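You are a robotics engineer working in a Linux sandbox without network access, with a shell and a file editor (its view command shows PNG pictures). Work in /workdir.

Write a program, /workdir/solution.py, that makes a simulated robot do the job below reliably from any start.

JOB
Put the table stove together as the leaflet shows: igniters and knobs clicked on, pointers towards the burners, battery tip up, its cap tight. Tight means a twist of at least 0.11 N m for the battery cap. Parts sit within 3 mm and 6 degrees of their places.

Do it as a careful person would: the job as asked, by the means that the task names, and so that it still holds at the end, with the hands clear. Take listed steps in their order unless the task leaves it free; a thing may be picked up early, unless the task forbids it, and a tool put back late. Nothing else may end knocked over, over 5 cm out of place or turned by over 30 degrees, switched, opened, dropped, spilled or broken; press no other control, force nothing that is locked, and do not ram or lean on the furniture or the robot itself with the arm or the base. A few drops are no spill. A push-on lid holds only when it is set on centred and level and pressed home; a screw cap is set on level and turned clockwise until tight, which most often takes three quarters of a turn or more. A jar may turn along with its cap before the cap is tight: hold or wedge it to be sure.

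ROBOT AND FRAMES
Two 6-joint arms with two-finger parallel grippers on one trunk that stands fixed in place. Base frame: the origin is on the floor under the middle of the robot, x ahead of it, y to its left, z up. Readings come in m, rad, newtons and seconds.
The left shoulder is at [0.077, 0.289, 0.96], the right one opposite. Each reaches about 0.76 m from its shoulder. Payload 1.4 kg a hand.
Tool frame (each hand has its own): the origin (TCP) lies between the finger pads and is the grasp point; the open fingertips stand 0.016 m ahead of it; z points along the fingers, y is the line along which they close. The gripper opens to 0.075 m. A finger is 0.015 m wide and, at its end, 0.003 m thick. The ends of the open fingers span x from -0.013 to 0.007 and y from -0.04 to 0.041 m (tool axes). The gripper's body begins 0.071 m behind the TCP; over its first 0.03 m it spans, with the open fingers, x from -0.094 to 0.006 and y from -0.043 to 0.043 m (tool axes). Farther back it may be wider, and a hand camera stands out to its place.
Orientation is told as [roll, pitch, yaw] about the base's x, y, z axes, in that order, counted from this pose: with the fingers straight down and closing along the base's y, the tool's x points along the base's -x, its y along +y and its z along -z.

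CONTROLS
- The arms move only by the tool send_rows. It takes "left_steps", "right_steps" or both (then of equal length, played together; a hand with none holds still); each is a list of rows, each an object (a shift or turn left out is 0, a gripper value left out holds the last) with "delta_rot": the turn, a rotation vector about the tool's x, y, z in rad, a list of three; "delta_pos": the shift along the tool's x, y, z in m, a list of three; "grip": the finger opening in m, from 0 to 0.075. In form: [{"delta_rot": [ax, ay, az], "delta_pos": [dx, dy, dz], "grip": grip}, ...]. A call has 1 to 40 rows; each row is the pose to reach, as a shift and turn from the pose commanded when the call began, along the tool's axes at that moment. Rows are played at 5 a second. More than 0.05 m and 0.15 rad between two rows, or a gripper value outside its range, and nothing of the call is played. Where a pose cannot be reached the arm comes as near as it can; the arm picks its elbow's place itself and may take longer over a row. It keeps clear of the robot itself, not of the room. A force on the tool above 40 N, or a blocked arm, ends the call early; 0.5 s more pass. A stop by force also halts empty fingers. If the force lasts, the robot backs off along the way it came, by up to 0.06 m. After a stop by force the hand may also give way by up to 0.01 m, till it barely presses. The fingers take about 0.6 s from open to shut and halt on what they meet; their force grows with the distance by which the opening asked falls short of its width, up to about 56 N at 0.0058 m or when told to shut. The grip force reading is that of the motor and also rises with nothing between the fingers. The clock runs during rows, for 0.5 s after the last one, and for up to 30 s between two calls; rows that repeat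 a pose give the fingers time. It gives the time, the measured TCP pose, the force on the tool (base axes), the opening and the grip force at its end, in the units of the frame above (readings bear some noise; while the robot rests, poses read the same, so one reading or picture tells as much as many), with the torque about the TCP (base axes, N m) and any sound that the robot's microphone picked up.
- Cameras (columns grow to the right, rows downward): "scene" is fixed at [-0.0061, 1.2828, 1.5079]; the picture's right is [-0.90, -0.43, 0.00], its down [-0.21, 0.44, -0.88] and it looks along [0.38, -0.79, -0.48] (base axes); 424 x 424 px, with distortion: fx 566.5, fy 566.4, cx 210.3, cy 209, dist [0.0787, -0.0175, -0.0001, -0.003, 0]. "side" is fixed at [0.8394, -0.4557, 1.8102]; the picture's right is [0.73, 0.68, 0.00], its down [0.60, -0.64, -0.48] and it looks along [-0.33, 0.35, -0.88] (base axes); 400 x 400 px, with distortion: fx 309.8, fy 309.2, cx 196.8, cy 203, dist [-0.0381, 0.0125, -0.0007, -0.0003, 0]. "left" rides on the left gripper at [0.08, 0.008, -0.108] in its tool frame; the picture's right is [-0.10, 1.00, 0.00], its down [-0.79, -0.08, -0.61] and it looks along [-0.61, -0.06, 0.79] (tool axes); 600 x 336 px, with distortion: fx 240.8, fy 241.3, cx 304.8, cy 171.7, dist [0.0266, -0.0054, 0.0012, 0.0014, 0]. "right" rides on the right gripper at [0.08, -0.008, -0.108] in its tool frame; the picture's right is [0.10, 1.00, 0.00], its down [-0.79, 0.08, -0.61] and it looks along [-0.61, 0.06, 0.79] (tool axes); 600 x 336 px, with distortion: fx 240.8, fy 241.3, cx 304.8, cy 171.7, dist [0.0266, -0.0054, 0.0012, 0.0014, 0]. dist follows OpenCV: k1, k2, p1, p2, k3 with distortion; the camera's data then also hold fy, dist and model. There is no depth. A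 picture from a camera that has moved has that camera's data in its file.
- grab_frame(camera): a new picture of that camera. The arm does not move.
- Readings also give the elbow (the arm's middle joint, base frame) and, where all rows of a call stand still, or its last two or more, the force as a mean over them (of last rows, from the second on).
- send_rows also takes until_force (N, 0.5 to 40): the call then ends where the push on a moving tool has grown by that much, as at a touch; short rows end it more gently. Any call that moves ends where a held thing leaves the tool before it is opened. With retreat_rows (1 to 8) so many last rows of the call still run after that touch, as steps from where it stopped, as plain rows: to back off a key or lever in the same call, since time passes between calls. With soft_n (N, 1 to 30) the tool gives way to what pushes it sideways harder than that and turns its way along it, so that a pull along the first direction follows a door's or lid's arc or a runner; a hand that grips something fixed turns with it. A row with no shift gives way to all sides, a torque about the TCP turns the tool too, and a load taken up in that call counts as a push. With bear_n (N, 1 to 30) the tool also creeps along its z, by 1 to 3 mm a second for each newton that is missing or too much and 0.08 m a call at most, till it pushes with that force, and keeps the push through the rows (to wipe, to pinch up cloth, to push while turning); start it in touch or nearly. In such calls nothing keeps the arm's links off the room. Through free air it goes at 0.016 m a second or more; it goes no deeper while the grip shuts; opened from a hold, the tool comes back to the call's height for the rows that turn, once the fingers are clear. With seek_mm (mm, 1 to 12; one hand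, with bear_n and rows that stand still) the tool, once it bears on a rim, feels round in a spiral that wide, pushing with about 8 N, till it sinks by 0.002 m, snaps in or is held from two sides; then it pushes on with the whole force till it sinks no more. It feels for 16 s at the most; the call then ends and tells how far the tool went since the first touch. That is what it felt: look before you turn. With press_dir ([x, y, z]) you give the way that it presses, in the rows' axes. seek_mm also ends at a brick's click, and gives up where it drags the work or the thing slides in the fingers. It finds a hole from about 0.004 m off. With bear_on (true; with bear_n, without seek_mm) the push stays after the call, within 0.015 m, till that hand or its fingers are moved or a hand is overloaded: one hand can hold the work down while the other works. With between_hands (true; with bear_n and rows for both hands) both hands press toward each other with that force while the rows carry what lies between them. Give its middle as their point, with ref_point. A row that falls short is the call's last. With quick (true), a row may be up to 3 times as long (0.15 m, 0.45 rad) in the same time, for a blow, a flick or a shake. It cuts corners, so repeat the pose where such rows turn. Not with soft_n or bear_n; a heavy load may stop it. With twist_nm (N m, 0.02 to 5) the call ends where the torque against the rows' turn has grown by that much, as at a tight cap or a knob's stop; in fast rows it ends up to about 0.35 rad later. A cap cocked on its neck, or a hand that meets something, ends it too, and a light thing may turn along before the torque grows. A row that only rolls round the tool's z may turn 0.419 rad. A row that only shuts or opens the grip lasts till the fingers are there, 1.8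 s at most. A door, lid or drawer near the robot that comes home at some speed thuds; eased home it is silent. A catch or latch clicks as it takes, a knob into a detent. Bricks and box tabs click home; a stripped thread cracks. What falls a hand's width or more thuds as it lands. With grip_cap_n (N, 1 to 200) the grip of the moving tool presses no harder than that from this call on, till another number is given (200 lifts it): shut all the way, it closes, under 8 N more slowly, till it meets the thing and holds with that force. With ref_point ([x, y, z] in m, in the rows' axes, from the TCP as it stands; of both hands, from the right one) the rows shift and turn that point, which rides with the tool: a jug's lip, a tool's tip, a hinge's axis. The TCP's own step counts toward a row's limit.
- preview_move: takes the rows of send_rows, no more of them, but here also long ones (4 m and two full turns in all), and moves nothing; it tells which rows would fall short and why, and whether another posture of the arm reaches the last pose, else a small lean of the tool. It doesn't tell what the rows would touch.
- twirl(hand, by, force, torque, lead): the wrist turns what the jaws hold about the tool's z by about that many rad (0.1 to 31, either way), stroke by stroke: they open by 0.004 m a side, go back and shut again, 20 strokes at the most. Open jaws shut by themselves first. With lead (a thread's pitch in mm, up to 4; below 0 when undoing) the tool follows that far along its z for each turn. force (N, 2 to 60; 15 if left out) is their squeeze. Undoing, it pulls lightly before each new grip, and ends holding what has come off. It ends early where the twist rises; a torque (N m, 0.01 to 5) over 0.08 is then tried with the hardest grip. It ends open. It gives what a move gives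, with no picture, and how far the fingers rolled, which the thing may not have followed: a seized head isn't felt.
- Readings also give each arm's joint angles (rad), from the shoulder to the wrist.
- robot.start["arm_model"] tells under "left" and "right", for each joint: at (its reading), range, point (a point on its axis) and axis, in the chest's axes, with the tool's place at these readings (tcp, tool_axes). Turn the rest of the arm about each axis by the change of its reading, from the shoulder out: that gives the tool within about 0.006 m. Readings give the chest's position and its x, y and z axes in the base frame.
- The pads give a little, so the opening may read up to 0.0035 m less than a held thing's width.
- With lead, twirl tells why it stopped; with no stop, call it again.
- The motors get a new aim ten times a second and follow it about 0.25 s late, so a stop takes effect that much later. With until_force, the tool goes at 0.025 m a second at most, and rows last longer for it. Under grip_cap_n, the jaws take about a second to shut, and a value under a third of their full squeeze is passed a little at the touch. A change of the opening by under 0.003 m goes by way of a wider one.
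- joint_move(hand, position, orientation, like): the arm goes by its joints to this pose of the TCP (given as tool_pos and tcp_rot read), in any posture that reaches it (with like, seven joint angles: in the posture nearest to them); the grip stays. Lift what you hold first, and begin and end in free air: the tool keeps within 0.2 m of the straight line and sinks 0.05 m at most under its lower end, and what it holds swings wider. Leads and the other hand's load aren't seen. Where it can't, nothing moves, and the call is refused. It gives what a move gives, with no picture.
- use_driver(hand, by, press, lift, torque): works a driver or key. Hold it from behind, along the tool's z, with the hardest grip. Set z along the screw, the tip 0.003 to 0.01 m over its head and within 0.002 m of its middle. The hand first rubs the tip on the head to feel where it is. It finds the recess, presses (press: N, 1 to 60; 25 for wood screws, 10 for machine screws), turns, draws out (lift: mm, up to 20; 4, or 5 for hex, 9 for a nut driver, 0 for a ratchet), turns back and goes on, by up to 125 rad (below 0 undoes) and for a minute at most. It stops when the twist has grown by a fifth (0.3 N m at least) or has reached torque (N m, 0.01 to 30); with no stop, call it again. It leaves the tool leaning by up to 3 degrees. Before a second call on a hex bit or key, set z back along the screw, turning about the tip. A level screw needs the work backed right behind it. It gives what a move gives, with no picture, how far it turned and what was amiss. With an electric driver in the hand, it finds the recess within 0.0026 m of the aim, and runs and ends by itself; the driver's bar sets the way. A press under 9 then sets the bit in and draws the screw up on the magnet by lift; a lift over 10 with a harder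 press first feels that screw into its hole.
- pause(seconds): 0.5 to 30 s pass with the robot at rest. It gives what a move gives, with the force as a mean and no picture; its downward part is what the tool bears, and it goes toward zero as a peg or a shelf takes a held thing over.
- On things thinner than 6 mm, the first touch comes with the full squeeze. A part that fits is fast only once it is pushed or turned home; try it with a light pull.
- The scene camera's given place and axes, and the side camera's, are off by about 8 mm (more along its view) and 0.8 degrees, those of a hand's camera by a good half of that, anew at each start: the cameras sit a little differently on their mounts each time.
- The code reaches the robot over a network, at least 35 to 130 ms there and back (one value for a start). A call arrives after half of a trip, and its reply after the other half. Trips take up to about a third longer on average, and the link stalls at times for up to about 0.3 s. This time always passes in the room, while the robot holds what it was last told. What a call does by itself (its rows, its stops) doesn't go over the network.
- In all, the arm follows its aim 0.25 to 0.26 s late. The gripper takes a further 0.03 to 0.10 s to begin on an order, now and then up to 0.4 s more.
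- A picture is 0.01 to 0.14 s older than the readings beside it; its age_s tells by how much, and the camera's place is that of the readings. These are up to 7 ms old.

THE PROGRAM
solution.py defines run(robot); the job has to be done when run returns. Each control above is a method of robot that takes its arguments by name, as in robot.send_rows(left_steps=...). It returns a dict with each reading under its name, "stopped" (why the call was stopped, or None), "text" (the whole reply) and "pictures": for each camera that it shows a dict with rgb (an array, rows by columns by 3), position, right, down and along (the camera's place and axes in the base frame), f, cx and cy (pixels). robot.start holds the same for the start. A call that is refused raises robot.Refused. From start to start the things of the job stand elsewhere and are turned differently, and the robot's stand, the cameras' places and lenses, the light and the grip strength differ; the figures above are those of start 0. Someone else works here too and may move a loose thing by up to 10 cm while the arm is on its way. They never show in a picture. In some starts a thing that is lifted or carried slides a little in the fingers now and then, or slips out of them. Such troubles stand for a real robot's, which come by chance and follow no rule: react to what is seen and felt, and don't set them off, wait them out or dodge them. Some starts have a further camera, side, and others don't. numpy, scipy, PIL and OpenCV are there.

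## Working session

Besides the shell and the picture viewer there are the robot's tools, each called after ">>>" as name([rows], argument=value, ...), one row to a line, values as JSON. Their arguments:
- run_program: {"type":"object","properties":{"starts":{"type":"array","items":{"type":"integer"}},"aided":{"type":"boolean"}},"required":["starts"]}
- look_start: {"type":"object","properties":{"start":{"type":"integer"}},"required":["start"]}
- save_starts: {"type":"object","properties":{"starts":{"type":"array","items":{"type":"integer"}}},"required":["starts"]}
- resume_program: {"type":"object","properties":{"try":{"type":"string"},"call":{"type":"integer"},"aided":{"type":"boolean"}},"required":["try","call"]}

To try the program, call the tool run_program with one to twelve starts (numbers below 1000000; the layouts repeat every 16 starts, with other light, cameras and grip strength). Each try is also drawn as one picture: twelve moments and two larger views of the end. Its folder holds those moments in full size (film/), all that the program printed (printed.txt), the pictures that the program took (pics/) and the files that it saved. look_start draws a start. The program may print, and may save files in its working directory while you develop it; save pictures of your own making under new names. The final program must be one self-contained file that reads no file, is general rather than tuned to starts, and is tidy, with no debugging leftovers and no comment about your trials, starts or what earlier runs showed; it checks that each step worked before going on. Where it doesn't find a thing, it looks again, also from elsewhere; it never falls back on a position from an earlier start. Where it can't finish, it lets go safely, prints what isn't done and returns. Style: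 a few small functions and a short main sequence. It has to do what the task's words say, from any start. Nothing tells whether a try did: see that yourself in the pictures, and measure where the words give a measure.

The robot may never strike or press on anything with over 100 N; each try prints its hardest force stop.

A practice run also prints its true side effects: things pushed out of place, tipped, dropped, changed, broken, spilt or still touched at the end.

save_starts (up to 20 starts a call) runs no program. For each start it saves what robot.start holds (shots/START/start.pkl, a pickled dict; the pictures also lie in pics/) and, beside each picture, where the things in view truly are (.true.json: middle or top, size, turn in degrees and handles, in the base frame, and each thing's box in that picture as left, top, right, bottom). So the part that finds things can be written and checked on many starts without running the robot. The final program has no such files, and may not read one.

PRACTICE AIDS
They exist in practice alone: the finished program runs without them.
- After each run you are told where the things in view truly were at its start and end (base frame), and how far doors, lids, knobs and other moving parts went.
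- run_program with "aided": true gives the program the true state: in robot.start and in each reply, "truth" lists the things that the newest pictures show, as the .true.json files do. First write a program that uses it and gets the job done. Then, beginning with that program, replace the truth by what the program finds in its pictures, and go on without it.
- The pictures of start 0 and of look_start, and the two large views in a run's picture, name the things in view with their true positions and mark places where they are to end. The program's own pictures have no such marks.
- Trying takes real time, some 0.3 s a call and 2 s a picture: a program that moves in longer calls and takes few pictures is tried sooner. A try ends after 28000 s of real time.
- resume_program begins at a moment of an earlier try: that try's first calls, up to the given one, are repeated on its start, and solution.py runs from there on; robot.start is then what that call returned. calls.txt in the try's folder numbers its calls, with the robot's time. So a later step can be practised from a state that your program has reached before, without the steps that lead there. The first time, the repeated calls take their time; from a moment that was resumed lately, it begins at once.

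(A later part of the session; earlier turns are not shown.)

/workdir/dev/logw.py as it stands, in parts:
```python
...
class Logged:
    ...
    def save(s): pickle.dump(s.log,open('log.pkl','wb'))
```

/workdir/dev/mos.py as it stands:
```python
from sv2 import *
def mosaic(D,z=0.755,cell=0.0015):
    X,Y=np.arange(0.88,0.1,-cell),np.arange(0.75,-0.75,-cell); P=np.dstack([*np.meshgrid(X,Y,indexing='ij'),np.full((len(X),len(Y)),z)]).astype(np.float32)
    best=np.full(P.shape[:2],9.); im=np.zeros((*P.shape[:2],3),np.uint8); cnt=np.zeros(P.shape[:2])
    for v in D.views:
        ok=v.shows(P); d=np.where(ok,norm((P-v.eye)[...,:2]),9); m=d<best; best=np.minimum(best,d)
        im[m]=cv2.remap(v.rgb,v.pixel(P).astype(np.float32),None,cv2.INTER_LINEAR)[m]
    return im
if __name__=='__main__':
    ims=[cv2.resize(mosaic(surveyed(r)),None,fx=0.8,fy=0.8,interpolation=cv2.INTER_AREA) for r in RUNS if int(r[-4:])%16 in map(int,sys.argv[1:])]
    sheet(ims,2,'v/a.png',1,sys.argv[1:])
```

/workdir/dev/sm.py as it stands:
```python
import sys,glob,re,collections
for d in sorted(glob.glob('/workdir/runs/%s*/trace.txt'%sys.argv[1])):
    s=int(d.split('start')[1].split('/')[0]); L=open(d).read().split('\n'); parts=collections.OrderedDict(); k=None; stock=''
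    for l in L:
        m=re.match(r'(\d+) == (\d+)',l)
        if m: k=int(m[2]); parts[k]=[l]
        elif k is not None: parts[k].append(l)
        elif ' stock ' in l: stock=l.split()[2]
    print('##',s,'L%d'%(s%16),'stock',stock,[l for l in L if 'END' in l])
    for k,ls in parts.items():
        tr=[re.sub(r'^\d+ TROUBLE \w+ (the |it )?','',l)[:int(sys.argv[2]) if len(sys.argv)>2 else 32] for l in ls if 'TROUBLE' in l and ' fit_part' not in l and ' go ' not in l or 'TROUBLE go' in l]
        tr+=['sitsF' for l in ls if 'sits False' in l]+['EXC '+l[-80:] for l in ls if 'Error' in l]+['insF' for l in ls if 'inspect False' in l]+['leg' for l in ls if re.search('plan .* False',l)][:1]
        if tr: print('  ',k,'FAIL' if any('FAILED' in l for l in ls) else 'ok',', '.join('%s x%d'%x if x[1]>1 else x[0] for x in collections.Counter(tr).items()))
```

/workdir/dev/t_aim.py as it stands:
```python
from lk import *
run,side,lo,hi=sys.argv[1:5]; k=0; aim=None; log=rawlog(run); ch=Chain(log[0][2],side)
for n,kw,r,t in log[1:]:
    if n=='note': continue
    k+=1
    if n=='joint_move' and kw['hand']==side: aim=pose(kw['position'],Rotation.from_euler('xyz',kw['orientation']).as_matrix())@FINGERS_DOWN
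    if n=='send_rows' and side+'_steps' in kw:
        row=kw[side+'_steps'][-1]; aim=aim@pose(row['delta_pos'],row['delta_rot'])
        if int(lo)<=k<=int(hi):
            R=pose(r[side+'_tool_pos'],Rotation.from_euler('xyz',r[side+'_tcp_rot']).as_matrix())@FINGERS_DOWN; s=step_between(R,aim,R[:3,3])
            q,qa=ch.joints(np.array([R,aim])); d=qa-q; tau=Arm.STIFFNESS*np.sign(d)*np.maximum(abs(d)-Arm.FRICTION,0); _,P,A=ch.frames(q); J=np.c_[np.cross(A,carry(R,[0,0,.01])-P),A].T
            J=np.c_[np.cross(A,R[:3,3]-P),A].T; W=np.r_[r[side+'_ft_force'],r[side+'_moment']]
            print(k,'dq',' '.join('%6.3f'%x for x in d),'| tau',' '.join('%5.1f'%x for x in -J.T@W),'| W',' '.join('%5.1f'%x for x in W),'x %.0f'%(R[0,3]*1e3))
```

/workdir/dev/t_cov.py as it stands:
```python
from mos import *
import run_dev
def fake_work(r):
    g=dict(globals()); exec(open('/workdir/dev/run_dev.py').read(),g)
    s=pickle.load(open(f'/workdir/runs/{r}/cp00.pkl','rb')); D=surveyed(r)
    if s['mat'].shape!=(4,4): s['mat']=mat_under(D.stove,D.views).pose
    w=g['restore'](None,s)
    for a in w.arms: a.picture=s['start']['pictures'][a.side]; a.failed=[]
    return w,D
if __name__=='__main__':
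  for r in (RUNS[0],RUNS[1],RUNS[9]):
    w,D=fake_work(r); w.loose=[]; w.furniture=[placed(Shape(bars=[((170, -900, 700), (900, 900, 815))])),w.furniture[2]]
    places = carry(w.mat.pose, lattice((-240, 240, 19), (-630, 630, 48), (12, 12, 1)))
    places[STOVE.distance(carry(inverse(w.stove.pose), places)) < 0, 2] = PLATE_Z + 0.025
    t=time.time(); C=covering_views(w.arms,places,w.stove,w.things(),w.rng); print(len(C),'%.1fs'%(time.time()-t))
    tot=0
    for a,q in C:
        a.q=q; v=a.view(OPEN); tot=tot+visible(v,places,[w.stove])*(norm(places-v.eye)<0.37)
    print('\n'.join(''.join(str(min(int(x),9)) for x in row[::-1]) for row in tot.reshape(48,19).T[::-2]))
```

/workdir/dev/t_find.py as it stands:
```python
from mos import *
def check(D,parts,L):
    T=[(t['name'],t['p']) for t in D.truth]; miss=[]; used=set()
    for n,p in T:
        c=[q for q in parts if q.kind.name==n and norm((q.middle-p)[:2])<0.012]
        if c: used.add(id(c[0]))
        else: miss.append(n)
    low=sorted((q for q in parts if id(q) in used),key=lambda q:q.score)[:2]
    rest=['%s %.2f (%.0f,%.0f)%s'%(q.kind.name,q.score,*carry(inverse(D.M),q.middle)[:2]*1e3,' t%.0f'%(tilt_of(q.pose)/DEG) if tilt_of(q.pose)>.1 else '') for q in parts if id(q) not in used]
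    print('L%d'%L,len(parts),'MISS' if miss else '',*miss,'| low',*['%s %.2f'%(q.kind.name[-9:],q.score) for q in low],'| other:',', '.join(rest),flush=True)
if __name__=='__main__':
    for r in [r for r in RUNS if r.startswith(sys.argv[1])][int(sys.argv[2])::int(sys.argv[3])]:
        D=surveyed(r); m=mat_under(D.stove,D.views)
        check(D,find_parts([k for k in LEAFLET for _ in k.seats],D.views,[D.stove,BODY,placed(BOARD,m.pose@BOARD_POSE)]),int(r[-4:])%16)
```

```bash
cd /workdir; python dev/sm.py 026; for r in 1156 1162 1164 1152 1153; do echo "== $r"; grep -E "^[0-9]+ (==|  send.*(limit|blocked))| drag| refind|TROUBLE|screwed" runs/026_start$r/trace.txt | sed 's/  */ /g' | cut -c1-110 | grep -B1 -E "drag|refind|TROU|send|screwed" | grep -v "^--" | grep -v "TROUBLE pick it has"; done
```

```text
## 1152 L0 stock 18 ['863 END cpu 213']
   16 ok leg
## 1153 L1 stock 18 ['941 END cpu 160']
   14 ok sitsF
## 1156 L4 stock 18 ['1206 END cpu 701']
   2 ok sitsF
   3 ok sitsF
   16 ok has been moved x2, stove was not found again x2, insF x2, leg
## 1157 L5 stock 18 ['1900 END cpu 851']
   2 ok insF, leg
   3 FAIL stove was not found again x4, grasp missed it, is out of reach x2, insF
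   4 ok arm was stopped: stopped in row  x4, leg
   6 FAIL is out of reach x2, stove was not found again x4, sitsF, insF x3, leg
   7 FAIL has been moved x2, stove was not found again x2, sitsF, insF x2
## 1162 L10 stock 18 ['1038 END cpu 382']
   1 ok has been moved x2
   3 ok grasp missed it, leg
   15 ok sitsF, leg
## 1163 L11 stock  []
## 1164 L12 stock 18 ['1099 END cpu 232']
   17 ok arm was stopped: stopped in row  x2, stove was not found again x2
   18 FAIL did not get tight
== 1156
359 == 7 small flame ring cpu 99
381 send t825 F 0.2 0.1 1.9 Mz 0.02 stopped in row 1 (right hand): the force on the tool passed its limit at 4
708 == 16 battery cpu 159
718 TROUBLE recheck it has been moved
809 drag right -47.4 0.0 0.0 got -49.4 -3.1 0.0 gap 22.6 pitch 59
815 refind 5.6 5.9 yaw 0.6 from origin -43.7 3.5 1.1
981 drag left -24.7 24.7 0.0 got -24.7 26.8 0.0 gap 22.3 pitch 60
989 TROUBLE refind_stove the stove was not found again
989 TROUBLE drag_stove the stove was not found again
1081 drag right 48.2 -20.3 0.0 got 52.8 -22.6 0.0 gap 22.0 pitch 52
1085 refind -11.5 13.4 yaw 3.6 from origin -27.1 19.8 3.6
1111 == 18 battery cap cpu 693
1204 screwed True left 135
== 1162
100 == 1 small spill ring cpu 52
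108 TROUBLE recheck it has been moved
176 == 3 igniter cpu 71
200 send t489 F -0.3 1.2 0.1 Mz -0.30 stopped in row 4 (left hand): the arm was blocked; the commanded pose is
201 drag left 35.0 0.0 0.0 got 20.5 -3.7 0.0 gap 22.6 pitch 54
205 refind -3.5 2.9 yaw 1.7 from origin 16.9 0.1 2.4
220 drag left 17.8 3.1 0.0 got 25.3 15.5 0.0 gap 21.8 pitch 52
224 refind -1.0 -4.8 yaw -3.1 from origin 41.5 8.5 -2.4
241 TROUBLE pick the grasp missed it
375 drag left -20.2 -5.7 0.0 got -5.8 -1.1 0.0 gap 22.0 pitch 56
380 refind -1.6 -1.0 yaw -0.2 from origin 34.1 6.5 -2.5
394 drag right -12.8 -3.9 0.0 got -11.7 -2.6 0.0 gap 22.3 pitch 56
398 refind 0.8 -0.4 yaw 0.1 from origin 23.2 4.1 -2.0
830 == 16 battery cpu 342
905 TROUBLE place it did not go home
968 == 18 battery cap cpu 377
1036 screwed True right 135
== 1164
597 == 17 battery cap cpu 145
611 send t1356 F -1.5 -1.4 6.9 Mz -0.21 stopped in row 8 (right hand): the force on the tool passed its limit 
611 TROUBLE approach the arm was stopped: stopped in row 8 (right hand): the force on the tool passed its limi
611 TROUBLE pick the arm was stopped: stopped in row 8 (right hand): the force on the tool passed its limit at
639 drag left 22.9 -24.7 0.0 got 2.3 -1.4 0.0 gap 22.4 pitch 48
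643 refind -0.4 1.8 yaw -0.2 from origin 1.9 0.5 -0.1
664 drag right 21.0 -25.4 0.0 got 31.7 -37.8 0.0 gap 22.0 pitch 52
668 refind -2.6 5.6 yaw 2.1 from origin 31.8 -25.7 6.5
701 drag right -16.2 18.0 0.0 got -21.1 35.0 0.0 gap 31.7 pitch 56
709 TROUBLE refind_stove the stove was not found again
709 TROUBLE drag_stove the stove was not found again
709 == 18 battery cap cpu 205
771 screwed False right 135
799 screwed False right 105
889 send {'bear_n': 4, 'twist_nm': 0.25} t2023 F -4.6 7.9 -1.2 Mz -0.04 stopped in row 3 (left hand): the forc
975 screwed False left 120
986 send {'bear_n': 4, 'twist_nm': 0.25} t2267 F 0.3 1.5 0.3 Mz -0.05 stopped in row 13 (right hand): the forc
1007 send {'bear_n': 4, 'twist_nm': 0.25} t2313 F 1.2 1.8 1.7 Mz -0.08 stopped in row 12 (right hand): the for
1022 send {'bear_n': 4, 'twist_nm': 0.25} t2344 F 0.0 1.8 0.2 Mz -0.07 stopped in row 12 (right hand): the for
1050 send {'bear_n': 4, 'twist_nm': 0.25} t2408 F 0.4 2.7 1.1 Mz -0.08 stopped in row 13 (right hand): the for
1087 send {'bear_n': 4, 'twist_nm': 0.25} t2493 F 0.1 0.6 0.1 Mz -0.11 stopped in row 13 (right hand): the for
1097 screwed False right 135
1098 TROUBLE tighten it did not get tight
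== 1152
737 == 18 battery cap cpu 205
827 send t1944 F -4.5 -5.4 -1.1 Mz 0.09 stopped in row 3 (right hand): the force on the tool passed its limit 
840 screwed False right 120
861 screwed True right 105
== 1153
830 == 18 battery cap cpu 152
939 screwed True left 135
```

```bash
cd /workdir && cat runs/026_start1163/trace.txt; ls runs/026_start1163/pics; grep -n -A32 "^def stove_sighting" src/*.py; python - <<'EOF'
from PIL import Image
import glob
f=sorted(glob.glob('/workdir/runs/026_start1163/pics/*left.png'))
print(f)
im=Image.new('RGB',(1200,336*4))
for i,x in enumerate(f[:8]): im.paste(Image.open(x),(600*(i%2),336*(i//2)))
im.save('/workdir/v/a.png')
EOF
```

```text
15 TROUBLE take_stock the stove was not found
000_left.json
000_left.png
000_right.json
000_right.png
000_scene.json
000_scene.png
000_side.json
000_side.png
006_left.json
006_left.png
008_left.json
008_left.png
011_left.json
011_left.png
013_left.json
013_left.png
016_left.json
016_left.png
018_left.json
018_left.png
src/35_finding.py:135:def stove_sighting(view):
src/35_finding.py-136-    """The stove's pose as it appears in the view, or None."""
src/35_finding.py-137-    for seen in stove_guesses(view):
src/35_finding.py-138-        for needed in (0.15, 0.25, 0.6):
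src/35_finding.py-139-            pivot = carry(seen, [SEAT_X * MM, 0, 0])
src/35_finding.py-140-            found = fit(view, [placed(STOVE, seen)], pivot, spread([3, 3, 5], [3, 3.5, 1.2]), tries=12)
src/35_finding.py-141-            seen = nudged(seen, found.step, pivot)
src/35_finding.py-142-            if found.support < needed:
src/35_finding.py-143-                break
src/35_finding.py-144-        else:
src/35_finding.py-145-            return seen
src/35_finding.py-146-    return None
src/35_finding.py-147-
src/35_finding.py-148-
src/35_finding.py-149-def mat_under(stove, views):
src/35_finding.py-150-    """The mat, laid round the stove so that the table's wood begins at its edges."""
src/35_finding.py-151-    maps = np.zeros((len(Plane.X), len(Plane.Y), 2), np.float32)
src/35_finding.py-152-    for view in views:
src/35_finding.py-153-        plane = Plane(view, MAT_Z, stove)
src/35_finding.py-154-        maps[plane.cells] += np.dstack([plane.laid(colours_of(view)["wood"]) / 255 * plane.weights, plane.weights])
src/35_finding.py-155-
src/35_finding.py-156-    def best_shift(T, axis):
src/35_finding.py-157-        half, other = MAT.bars[0, 1, [axis, 1 - axis]] / MM
src/35_finding.py-158-        spans = ((-half - 110, half + 110, int(half) + 111), (-other, other, 120))
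src/35_finding.py-159-        cells = (carry(T, lattice(*spans[::1 - 2 * axis], (0, 0, 1)))[:, 1::-1] - [Plane.Y[0], Plane.X[0]]) / Plane.CELL
src/35_finding.py-160-        shape = (spans[1 - axis][2], spans[axis][2], 2)
src/35_finding.py-161-        wood, weight = cv2.remap(maps, np.float32(cells).reshape(shape), None, cv2.INTER_LINEAR).sum(axis).T
src/35_finding.py-162-        rise = np.convolve(wood / (weight + 1), [1, 1, 1, 1, 0, -1, -1, -1, -1], "same")
src/35_finding.py-163-        scores = rise[int(half):] - rise[:-int(half)]
src/35_finding.py-164-        return scores.max(), (np.argmax(scores) - 55) * 2 * MM
src/35_finding.py-165-
src/35_finding.py-166-    options = []
src/35_finding.py-167-    for yaw in np.arange(-8, 8.1, 0.2) * DEG:
['/workdir/runs/026_start1163/pics/000_left.png', '/workdir/runs/026_start1163/pics/006_left.png', '/workdir/runs/026_start1163/pics/008_left.png', '/workdir/runs/026_start1163/pics/011_left.png', '/workdir/runs/026_start1163/pics/013_left.png', '/workdir/runs/026_start1163/pics/016_left.png', '/workdir/runs/026_start1163/pics/018_left.png']
```

View /workdir/v/a.png

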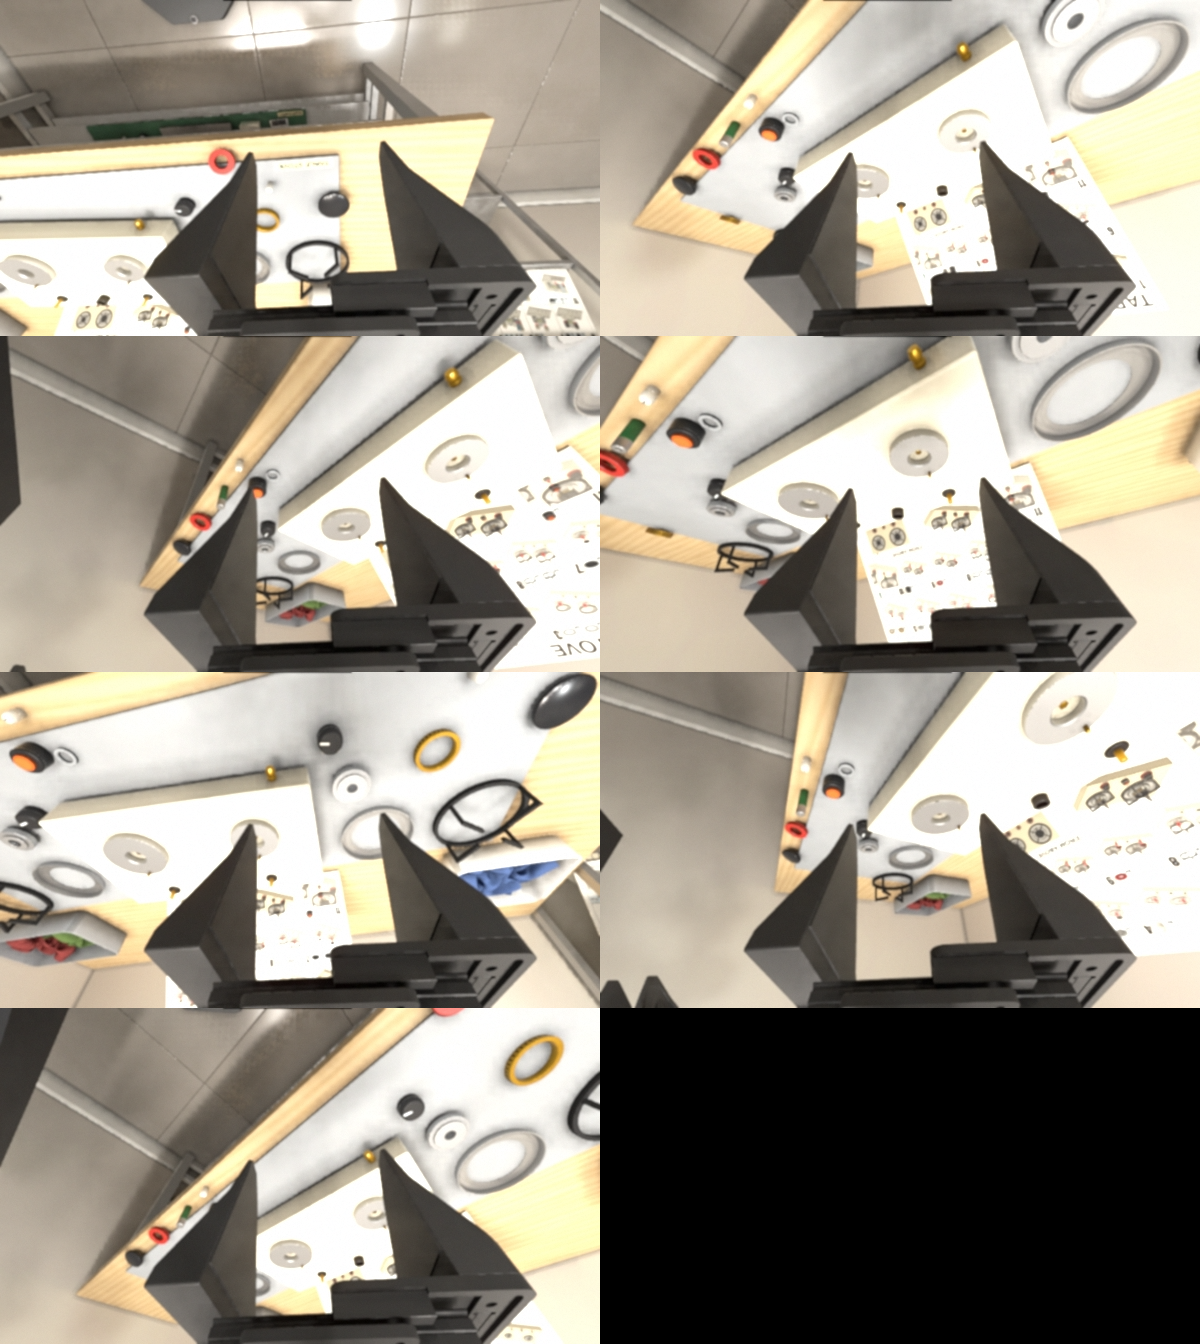

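```bash
cd /workdir && cat src/30_vision.py; sed -n 1,134p src/35_finding.py
```

```text
# ---------------------------------------------------------------- fitting shapes to pictures

def camera_pose(picture):
    axes = np.array([picture["right"], picture["down"], picture["along"]]).T
    return pose(picture["position"], Rotation.from_matrix(axes).as_matrix())


def gradients(image, blur=0.8):
    x = np.arange(-3, 4)
    bell = np.exp(-0.5 * (x / blur) ** 2)
    slope, bell = x * bell / (x * x * bell).sum(), bell / bell.sum()
    return cv2.sepFilter2D(image, cv2.CV_32F, slope, bell), cv2.sepFilter2D(image, cv2.CV_32F, bell, slope)


def edge_field(gx, gy, soft=4.0):
    """The edges' directions as cosine and sine of twice their angle, near unit length for a clear edge."""
    power = (gx * gx + gy * gy).sum(-1) + soft ** 2
    return (gx * gx - gy * gy).sum(-1) / power, 2 * (gx * gy).sum(-1) / power


class View:
    """A picture, the pose of its camera, the colour of grey in it, and the pixels that the hand leaves free."""

    def __init__(self, picture, camera, grey=None):
        self.lens, self.rgb, self.camera, self.grey = picture, picture["rgb"], camera, grey
        self.free = np.zeros(self.rgb.shape[:2], np.uint8)
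        self.free[4:-3, 3:-3] = 1
        self.colours = None

    @property
    def eye(self):
        return self.camera[:3, 3]

    def pixel(self, points):
        lens, local = self.lens, (points - self.eye) @ self.camera[:3, :3]
        depth = np.maximum(local[..., 2], 0.005)
        x, y = local[..., 0] / depth, local[..., 1] / depth
        k1, k2, p1, p2 = lens["dist"][:4]
        r2 = np.minimum(x * x + y * y, 3)
        bulge = 1 + k1 * r2 + k2 * r2 * r2
        return np.stack([lens["f"] * (x * bulge + 2 * p1 * x * y + p2 * (r2 + 2 * x * x)) + lens["cx"],
                         lens["fy"] * (y * bulge + p1 * (r2 + 2 * y * y) + 2 * p2 * x * y) + lens["cy"]], -1)

    def at(self, image, pixels):
        u, v = (pixels[..., 0] + 0.5).astype(int), (pixels[..., 1] + 0.5).astype(int)
        return image[np.clip(v, 0, image.shape[0] - 1), np.clip(u, 0, image.shape[1] - 1)]

    def shows(self, points):
        return (self.at(self.free, self.pixel(points)) > 0) & ((points - self.eye) @ self.camera[:3, 2] > 0.02)

    @functools.lru_cache(6)
    def slopes(self):
        return gradients(self.rgb)

    @functools.lru_cache(6)
    def fields(self):
        """The directions of all edges, and those from dark to light."""
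        gx, gy = (g.sum(-1) for g in self.slopes())
        length = np.sqrt(gx * gx + gy * gy + 20 ** 2)
        return cv2.GaussianBlur(np.dstack([*edge_field(*self.slopes()), gx / length, gy / length]) * self.free[..., None], (0, 0), 1.2)

    def edges_near(self, pixels, normals, dark, reach):
        """Offsets and weights of the three clearest edges along each normal."""
        offsets = np.arange(-reach, reach + 0.01, 0.5)
        grid = (pixels[:, None] + offsets[:, None] * normals[:, None]).astype(np.float32)
        gx, gy = (cv2.remap(g, grid, None, cv2.INTER_CUBIC, borderMode=cv2.BORDER_REPLICATE) for g in self.slopes())
        nx, ny = normals.T[..., None, None].astype(np.float32)
        across, along = gx * nx + gy * ny, norm(gy * nx - gx * ny)
        across = np.where(dark[:, None], across.sum(-1) / 3 ** 0.5, norm(across))
        before, here, after = across[:, :-2], across[:, 1:-1], across[:, 2:]
        peaks = np.where((here >= before) & (here > after), np.maximum(here - 1.3 * along[:, 1:-1], 0), 0)
        places = offsets[1:-1] + 0.25 * (before - after) / np.minimum(before - 2 * here + after, -1e-6)
        best = np.argsort(-peaks, 1)[:, :3]
        peaks = np.take_along_axis(peaks, best, 1)
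        return np.take_along_axis(places, best, 1), peaks ** 2 / (peaks ** 2 + 9) * np.sqrt(peaks / (peaks[:, :1] + 1e-6))

    def rough_match(self, pixels, normals, dark):
        """How well each set of pixels lies on edges that run across the normals."""
        nx, ny = normals.T
        wanted = np.c_[~dark * (nx * nx - ny * ny), ~dark * 2 * nx * ny, dark * nx, dark * ny]
        return np.einsum("snk,nk->s", self.at(self.fields(), pixels), wanted.astype(np.float32))


def edges_in(view, things, others=(), motion=np.eye(4)):
    """The edge points of the things that the view shows, once they have moved by `motion`."""
    moved = [(thing.shape, motion @ thing.pose) for thing in things]
    found = []
    for shape, T in moved:
        points, steps, outward = shape.edges(carry(inverse(T), view.eye))
        found.append(np.c_[carry(T, points), steps @ T[:3, :3].T, outward @ T[:3, :3].T, np.full(len(points), shape.dark)])
    found = np.vstack(found)
    found = found[view.shows(found[:, :3])]
    for shape, T in moved + [(thing.shape, thing.pose) for thing in others]:
        back = inverse(T)
        found = found[~shape.hides(carry(back, found[:, :3]), carry(back, view.eye))]
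    back = inverse(motion)
    return SimpleNamespace(points=carry(back, found[:, :3]), steps=found[:, 3:6] @ back[:3, :3].T,
                           outward=found[:, 6:9] @ back[:3, :3].T, dark=found[:, 9] > 0)


def projected(view, edges, step, pivot):
    """Pixels, normals and lengths of the edge points after the step, and how a further step moves the pixels."""
    motion = nudged(np.eye(4), step, pivot)
    points = carry(motion, edges.points)
    shifts = np.stack([0 * points, 0.01 * edges.steps @ motion[:3, :3].T, 1e-5 * edges.outward @ motion[:3, :3].T,
                       *(1e-5 * axis + 0 * points for axis in np.eye(3))])
    pixels = view.pixel(points + shifts)
    along, outward, by_shift = pixels[1] - pixels[0], pixels[2] - pixels[0], (pixels[3:] - pixels[0]).transpose(1, 2, 0) / 1e-5
    normals = unit(along[:, ::-1] * [-1, 1])
    normals *= np.where((normals * outward).sum(1) < 0, -1, 1)[:, None]
    by_turn = np.cross((points - pivot - step[:3])[:, None], by_shift)
    return pixels[0], normals, 100 * norm(along), np.concatenate([by_shift, by_turn], -1)


def refine(view, edges, pivot, cov, step, scales):
    """Draws the edge points to the picture's edges; cov holds the step near zero.

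    Blur lets outlines look a little fatter or thinner, so a seventh unknown moves all of them outwards.
    """
    prior, step = np.linalg.inv(block_diag(cov + 1e-12 * np.eye(6), 0.35 ** 2)), np.r_[step, 0]
    for scale in scales:
        pixels, normals, lengths, moves = projected(view, edges, step[:6], pivot)
        slopes = np.c_[np.einsum("nk,nki->ni", normals, moves), np.ones(len(pixels))]
        offsets, weights = view.edges_near(pixels + step[6] * normals, normals, edges.dark, max(2.5 * scale, 2.5))
        trust, change = np.minimum(lengths / 3, 1)[:, None] / max(scale, 2) ** 2, np.zeros(7)
        for _ in range(4):
            pull = weights * np.exp(-0.5 * ((offsets - (slopes @ change)[:, None]) / scale) ** 2)
            pull *= trust / (pull.sum(1, keepdims=True) + 0.15)
            information = (slopes.T * pull.sum(1)) @ slopes + prior
            change = np.linalg.solve(information, slopes.T @ (pull * offsets).sum(1) - prior @ step)
        step = step + change
    met = (weights * np.exp(-0.5 * ((offsets - (slopes @ change)[:, None]) / 0.7) ** 2)).max(1)
    return SimpleNamespace(step=step[:6], cov=np.linalg.inv(information)[:6, :6], support=met @ lengths / lengths.sum(),
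                           length=lengths.sum(), surprise=np.sqrt(step @ prior @ step))


def rough_steps(view, edges, pivot, start, cov, count):
    """The most promising among many steps drawn from cov round the start."""
    some = slice(None, None, 1 + len(edges.points) // 150)
    pixels, normals, _, moves = (a[some] for a in projected(view, edges, start, pivot))
    steps = np.random.default_rng(0).multivariate_normal(np.zeros(6), cov, 300 * count, method="eigh")
    shifts = (steps @ moves.reshape(-1, 6).T).astype(np.float32).reshape(len(steps), -1, 2)
    scores = view.rough_match(pixels.astype(np.float32) + shifts, normals, edges.dark[some])
    return start + steps[np.argsort(-scores)[:count]]


def fit(view, things, pivot, cov, others=(), tries=4, start=np.zeros(6), search=None):
    """The step about the pivot that lays the things on the picture's edges, and the share of them that is met."""
    nothing = SimpleNamespace(step=np.zeros(6), cov=cov, support=0.0, length=0.0, surprise=0.0)
    edges = edges_in(view, things, others, nudged(np.eye(4), start, pivot))
    if len(edges.points) < 12:
        return nothing
    starts = [start, *(rough_steps(view, edges, pivot, start, cov if search is None else search, tries) if tries else ())]
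    best = max((refine(view, edges, pivot, cov, step, (2.5, 1.5, 1.0)) for step in starts),
               key=lambda found: found.support - 0.004 * found.surprise ** 2)
    edges = edges_in(view, things, others, nudged(np.eye(4), best.step, pivot))
    return refine(view, edges, pivot, cov, best.step, (1.5, 1.0, 0.7, 0.5)) if len(edges.points) >= 12 else nothing


class Plane:
    """A view laid flat on a level plane over the table. Its weights fade with distance, and are zero where it is hidden."""
    CELL = 2 * MM
    X, Y = np.arange(0.1, 0.9, CELL), np.arange(-0.8, 0.8, CELL)

    def __init__(self, view, height, stove=None):
        rows, columns = abs(self.X - view.eye[0]) < 0.42, abs(self.Y - view.eye[1]) < 0.42
        x, y, self.cells = self.X[rows], self.Y[columns], np.ix_(rows, columns)
        self.points = np.dstack([*np.meshgrid(x, y, indexing="ij"), np.full((len(x), len(y)), height)]).astype(np.float32)
        self.pixels, free = view.pixel(self.points).astype(np.float32), view.free.copy()
        if stove and height < PLATE_Z:
            outline = view.pixel(carry(stove.pose, lattice((-110, 110, 6), (-190, 190, 9), ((height - PLATE_Z) / MM, 0, 2))))
            cv2.fillConvexPoly(free, cv2.convexHull(outline.astype(np.int32)), 0)
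        self.free = np.float32(view.shows(self.points) * view.at(free, self.pixels))
        self.weights = self.free * np.float32(np.exp(-(norm(self.points - view.eye) / 0.3) ** 2) * 2.7)
        self.rgb = self.laid(view.rgb)
        self.field = [f * self.free for f in edge_field(*gradients(self.rgb))]

    def laid(self, image):
        return cv2.remap(image, self.pixels, None, cv2.INTER_LINEAR, borderMode=cv2.BORDER_REPLICATE)

    def grid(self, radius):
        reach = int(radius / self.CELL) + 3
        return np.mgrid[-reach:reach + 1, -reach:reach + 1].astype(np.float32) * self.CELL

    def circles(self, radius):
        """For each place, how much of a circle round it runs along edges."""
        down, across = self.grid(radius)
        ring = np.exp(-0.5 * ((np.hypot(down, across) - radius) / (1.5 * MM)) ** 2)
        twice = 2 * np.arctan2(down, across)
        votes = sum(cv2.filter2D(f, -1, ring * g(twice)) for f, g in zip(self.field, (np.cos, np.sin)))
        return votes / ring.sum()

    def mean(self, image, inner, outer):
        """For each place, the image's mean over a ring round it."""
        radius = np.hypot(*self.grid(outer))
        ring = ((radius >= inner) & (radius <= outer)).astype(np.float32)
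        return cv2.filter2D(image * self.free, -1, ring / ring.sum())

    def peaks(self, score, count, apart):
        size = int(apart / self.CELL) | 1
        rows, columns = np.nonzero(score >= cv2.dilate(score, np.ones((size, size))).clip(1e-3))
        best = np.argsort(-score[rows, columns])[:count]
        return [(score[i, j], self.points[i, j].astype(float)) for i, j in zip(rows[best], columns[best])]


# ---------------------------------------------------------------- finding parts

def ramp(x, zero, one):
    return np.clip((x - zero) / (one - zero), 0, 1)


def mat_colour(view, stove):
    """The colour of the grey mat, as the plate's cream shows it."""
    points = carry(stove.pose, lattice((-100, 100, 12), (-180, 180, 20), (0, 0, 1)))
    return np.percentile(view.at(view.rgb, view.pixel(points[view.shows(points)])), 65, axis=0) / [1.62, 1.56, 1.41]


def colours_of(view):
    """How much each pixel is of each colour, from 0 to 255."""
    if view.colours is None:
        r, g, b = np.moveaxis(view.rgb / view.grey.astype(np.float32), -1, 0)
        light = (r + g + b) / 3
        red, yellow = (r - g) / (light + 0.05), (g - b) / (light + 0.05)
        plain = ramp(np.hypot(red, yellow), 0.26, 0.14)
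        spot = (view.rgb + np.float32(1)) / (cv2.medianBlur(view.rgb, 55) + np.float32(1))
        whitish = ramp(light, 0.55, 0.85) * ramp(np.hypot(red, yellow), 0.32, 0.18)
        white = whitish * ramp(spot[..., 2], 1.05, 1.25)
        shares = {
            "dark": ramp(light, 0.75, 0.45) * ramp(np.hypot(red, yellow), 0.45, 0.25),
            "grey": ramp(light, 0.35, 0.55) * plain,
            "white": white,
            "white on cream": np.maximum(white, whitish * ramp(spot[..., 2] / spot[..., 0], 1.03, 1.09)),
            "wood": ramp(red + yellow, 0.15, 0.3),
            "red": ramp(red, 0.3, 0.55) * ramp(yellow, 0.28, 0.15),
            "orange": ramp(red, 0.45, 0.65) * ramp(yellow, 0.15, 0.28),
            "brass": ramp(yellow, 0.33, 0.48) * ramp(red, 0.6, 0.45) * ramp(red, -0.05, 0.05),
            "green": ramp(yellow - red, 0.1, 0.3) * ramp(red, -0.08, -0.25)}
        view.colours = {colour: np.uint8(255 * share) for colour, share in shares.items()}
    return view.colours


def paint_in(view, colour, height):
    return colours_of(view)["white on cream" if colour == "white" and height > PLATE_Z - 0.01 else colour]


class Part:
    """A part, its pose, and the doubt about that as the covariance of a step about its middle.

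    Shadows spoil colours, so a part that was seen or held before is granted at least the likeness `familiar`.
    """

    def __init__(self, kind, T, cov, shape=None, familiar=0):
        self.kind, self.shape, self.pose, self.cov = kind, shape or kind.shape, T, cov
        self.familiar, self.home, self.troubles = familiar, False, 0

    @property
    def middle(self):
        return carry(self.pose, UP * self.shape.top / 2)

    @property
    def lying(self):
        return tilt_of(self.pose) > 50 * DEG

    def shown(self, view, others):
        """The share of the part that the view shows."""
        points = carry(self.pose, self.shape.points[::5])
        return visible(view, points, others).mean()

    def painted(self, view, T, others):
        """How well the colours agree with the part at this pose."""
        shares, ring = [], turns(UP, np.arange(24) * np.pi / 12)[:, :3, 0]
        for colour, inner, outer, z in self.kind.paint:
            points = carry(T, (ring * np.resize(np.linspace(inner, outer, 5), 24)[:, None] + UP * z) * MM)
            points = points[visible(view, points, [placed(self.shape, T), *others])]
            if len(points):
                shares.append(view.at(paint_in(view, colour, T[2, 3]), view.pixel(points)).mean() / 255)
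        return np.mean(shares) if shares else 0.0

    def has_ends(self, view, T):
        """How clearly the colour changes at the ends of a lying part, which tells it from a stretch of some long edge."""
        axis = carry(T, np.outer([-0.35, -0.2, 0.2, 0.35, 0.5, 0.65, 1.15, 1.3], UP * self.shape.top))
        below, foot, head, above = np.log1p(view.at(view.rgb, view.pixel(axis)).reshape(4, 2, 3).mean(1))
        return ramp(abs(below - foot).max() + abs(head - above).max(), 0.15, 0.45)

    def has_pin(self, view, T):
        """How clearly a speck shows at the tip, as the igniter's metal pin does."""
        tip, size = carry(T, UP * 0.0235), view.lens["f"] * MM / norm(view.eye - T[:3, 3])
        patch = cv2.getRectSubPix(view.rgb, (41, 41), tuple(view.pixel(tip).clip(0, view.rgb.shape[1::-1])))
        light = cv2.GaussianBlur(np.log1p(patch.mean(-1, dtype=np.float32)), (0, 0), 0.4 * size)
        dip = cv2.morphologyEx(light, cv2.MORPH_BLACKHAT, cv2.getStructuringElement(cv2.MORPH_ELLIPSE, (int(4.5 * size) | 1,) * 2))
        near = view.pixel(tip + lattice(*[(-1.5, 1.5, 3)] * 3)) - view.pixel(tip) + 20
        return ramp(view.at(dip - cv2.GaussianBlur(dip, (0, 0), 3 * size), near).max(), 0.02, 0.12)

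    def doubtful(self, things):
        """A mark against a part that floats, is sunk in the stove or the furniture, or may be a piece of the leaflet's print."""
        points = carry(self.pose, self.shape.points[::7])
        gaps = {thing.shape: thing.shape.distance(carry(inverse(thing.pose), points)).min() for thing in things
                if not isinstance(thing, Part) or thing.home}
        return 0.25 * ramp(abs(min(gaps.values())), 0.006, 0.013) + 0.12 * (gaps.get(BOARD, 1) < 0.015) * (1 - self.familiar)

    def match(self, view, others, slack, tries=2):
        """Fits the part to a view whose own place is in doubt by `slack`; the score tells how well that went."""
        found = fit(view, [self], self.middle, self.cov + slack, others, tries)
        T = nudged(self.pose, found.step, self.middle)
        likeness = ramp(self.painted(view, T, others), 0.05, 0.6) * (self.has_ends(view, T) if self.lying else 1)
        found.score = found.support * max(likeness, self.familiar)
        if self.kind is IGNITER and self.familiar < 1:
            found.score *= 0.5 + 0.6 * self.has_pin(view, T)
        return found

    def take_in(self, found, slack):
        prior = self.cov + slack
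        gain = self.cov @ np.linalg.inv(prior)
        self.pose = nudged(self.pose, gain @ found.step, self.middle)
        self.cov = self.cov - gain @ (prior - found.cov) @ gain.T


def in_sight(eye, points, things):
    """Whether none of the things stands between the eye and each point."""
    clear = np.ones(len(points), bool)
    for thing in things:
        back = inverse(thing.pose)
        clear &= ~thing.shape.hides(carry(back, points), carry(back, eye))
    return clear


def visible(view, points, things):
    return view.shows(points) & in_sight(view.eye, points, things)


def stove_guesses(view):
    """Poses of the stove that put its two burner seats on circles in the picture."""
    plane, apart = Plane(view, PLATE_Z + SEAT_TOP * MM), 2 * SIDE_Y * MM
    large, small = (plane.peaks(plane.circles(r), 7, 0.04) for r in STOVE.discs[[0, 4], 1])
    pairs = sorted(((s + t, a, b) for s, a in large for t, b in small if abs(norm(a - b) - apart) < 0.035), key=lambda pair: -pair[0])
    return [pose(view.eye + ((a + b) / 2 - view.eye) * apart / norm(a - b), UP * np.arctan2(b[0] - a[0], a[1] - b[1]))
            @ pose(np.array([-SEAT_X, 0, -SEAT_TOP]) * MM) for _, a, b in pairs[:4]]
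```

```bash
cd /workdir/dev && cat logw.py | cut -c1-260; grep -n "def " t_cov.py t_find.py t_aim.py lk.py | cut -c1-150; ls t_*.py
```

```text
class Cap(BaseException): pass
class Logged:
    """development only: records every call"""
    def __init__(s,robot):
        s._r=robot; s.base=0; s.cap=1e9; s.n=0; s.start=robot.start; s.Refused=robot.Refused; s.log=[('start',{},s._pack(robot.start),time.time())]
    def _pack(s,r):
        r=dict(r); r['pictures']={c:{**p,'rgb':cv2.imencode('.jpg',p['rgb'],[cv2.IMWRITE_JPEG_QUALITY,97,cv2.IMWRITE_JPEG_SAMPLING_FACTOR,cv2.IMWRITE_JPEG_SAMPLING_FACTOR_444])[1]} for c,p in r.get('pictures',{}).items()}
        return r
    def __getattr__(s,n):
        f=getattr(s._r,n)
        def g(**kw):
            if n=='grab_frame' and s.calls()>s.cap: s.cap=1e9; raise Cap
            r=f(**kw); s.n+=1; s.log.append((n,kw,s._pack(r),time.time())); return r
        return g
    def calls(s): return s.base+s.n
    def note(s,*a): s.log.append(('note',a,{},time.time()))
    def save(s): pickle.dump(s.log,open('log.pkl','wb'))
t_cov.py:3:def fake_work(r):
t_find.py:2:def check(D,parts,L):
lk.py:4:    def __init__(s,pic): s.pic=pic; s.things=[]; s.tag=None; s.meta=None
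lk.py:6:    def view(s):
lk.py:10:def rawlog(run): return pickle.load(open(glob.glob(f'/workdir/runs/{run}*')[0]+'/log.pkl','rb'))
lk.py:11:def looks(run):
lk.py:22:def crop(L,size=300,half=75,dots=True,at=(0,0,0.012)):
t_aim.py
t_b4.py
t_b5.py
t_b6.py
t_body.py
t_cam.py
t_cam2.py
t_cov.py
t_dry.py
t_f.py
t_find.py
t_find2.py
t_gap.py
t_ig.py
t_ig2.py
t_ig3.py
t_ig4.py
t_ig5.py
t_ig6.py
t_ig7.py
t_ig8.py
t_ins.py
t_kn.py
t_kn2.py
t_l10.py
t_l10b.py
t_l4.py
t_l4b.py
t_l5.py
t_l5b.py
t_lf.py
t_lf2.py
t_mat.py
t_mem.py
t_mem2.py
t_miss.py
t_near.py
t_r2.py
t_r3.py
t_rough.py
t_shift.py
t_shift2.py
t_shift3.py
t_sp.py
t_stock.py
t_w.py
t_why.py
t_why2.py
t_x.py
```

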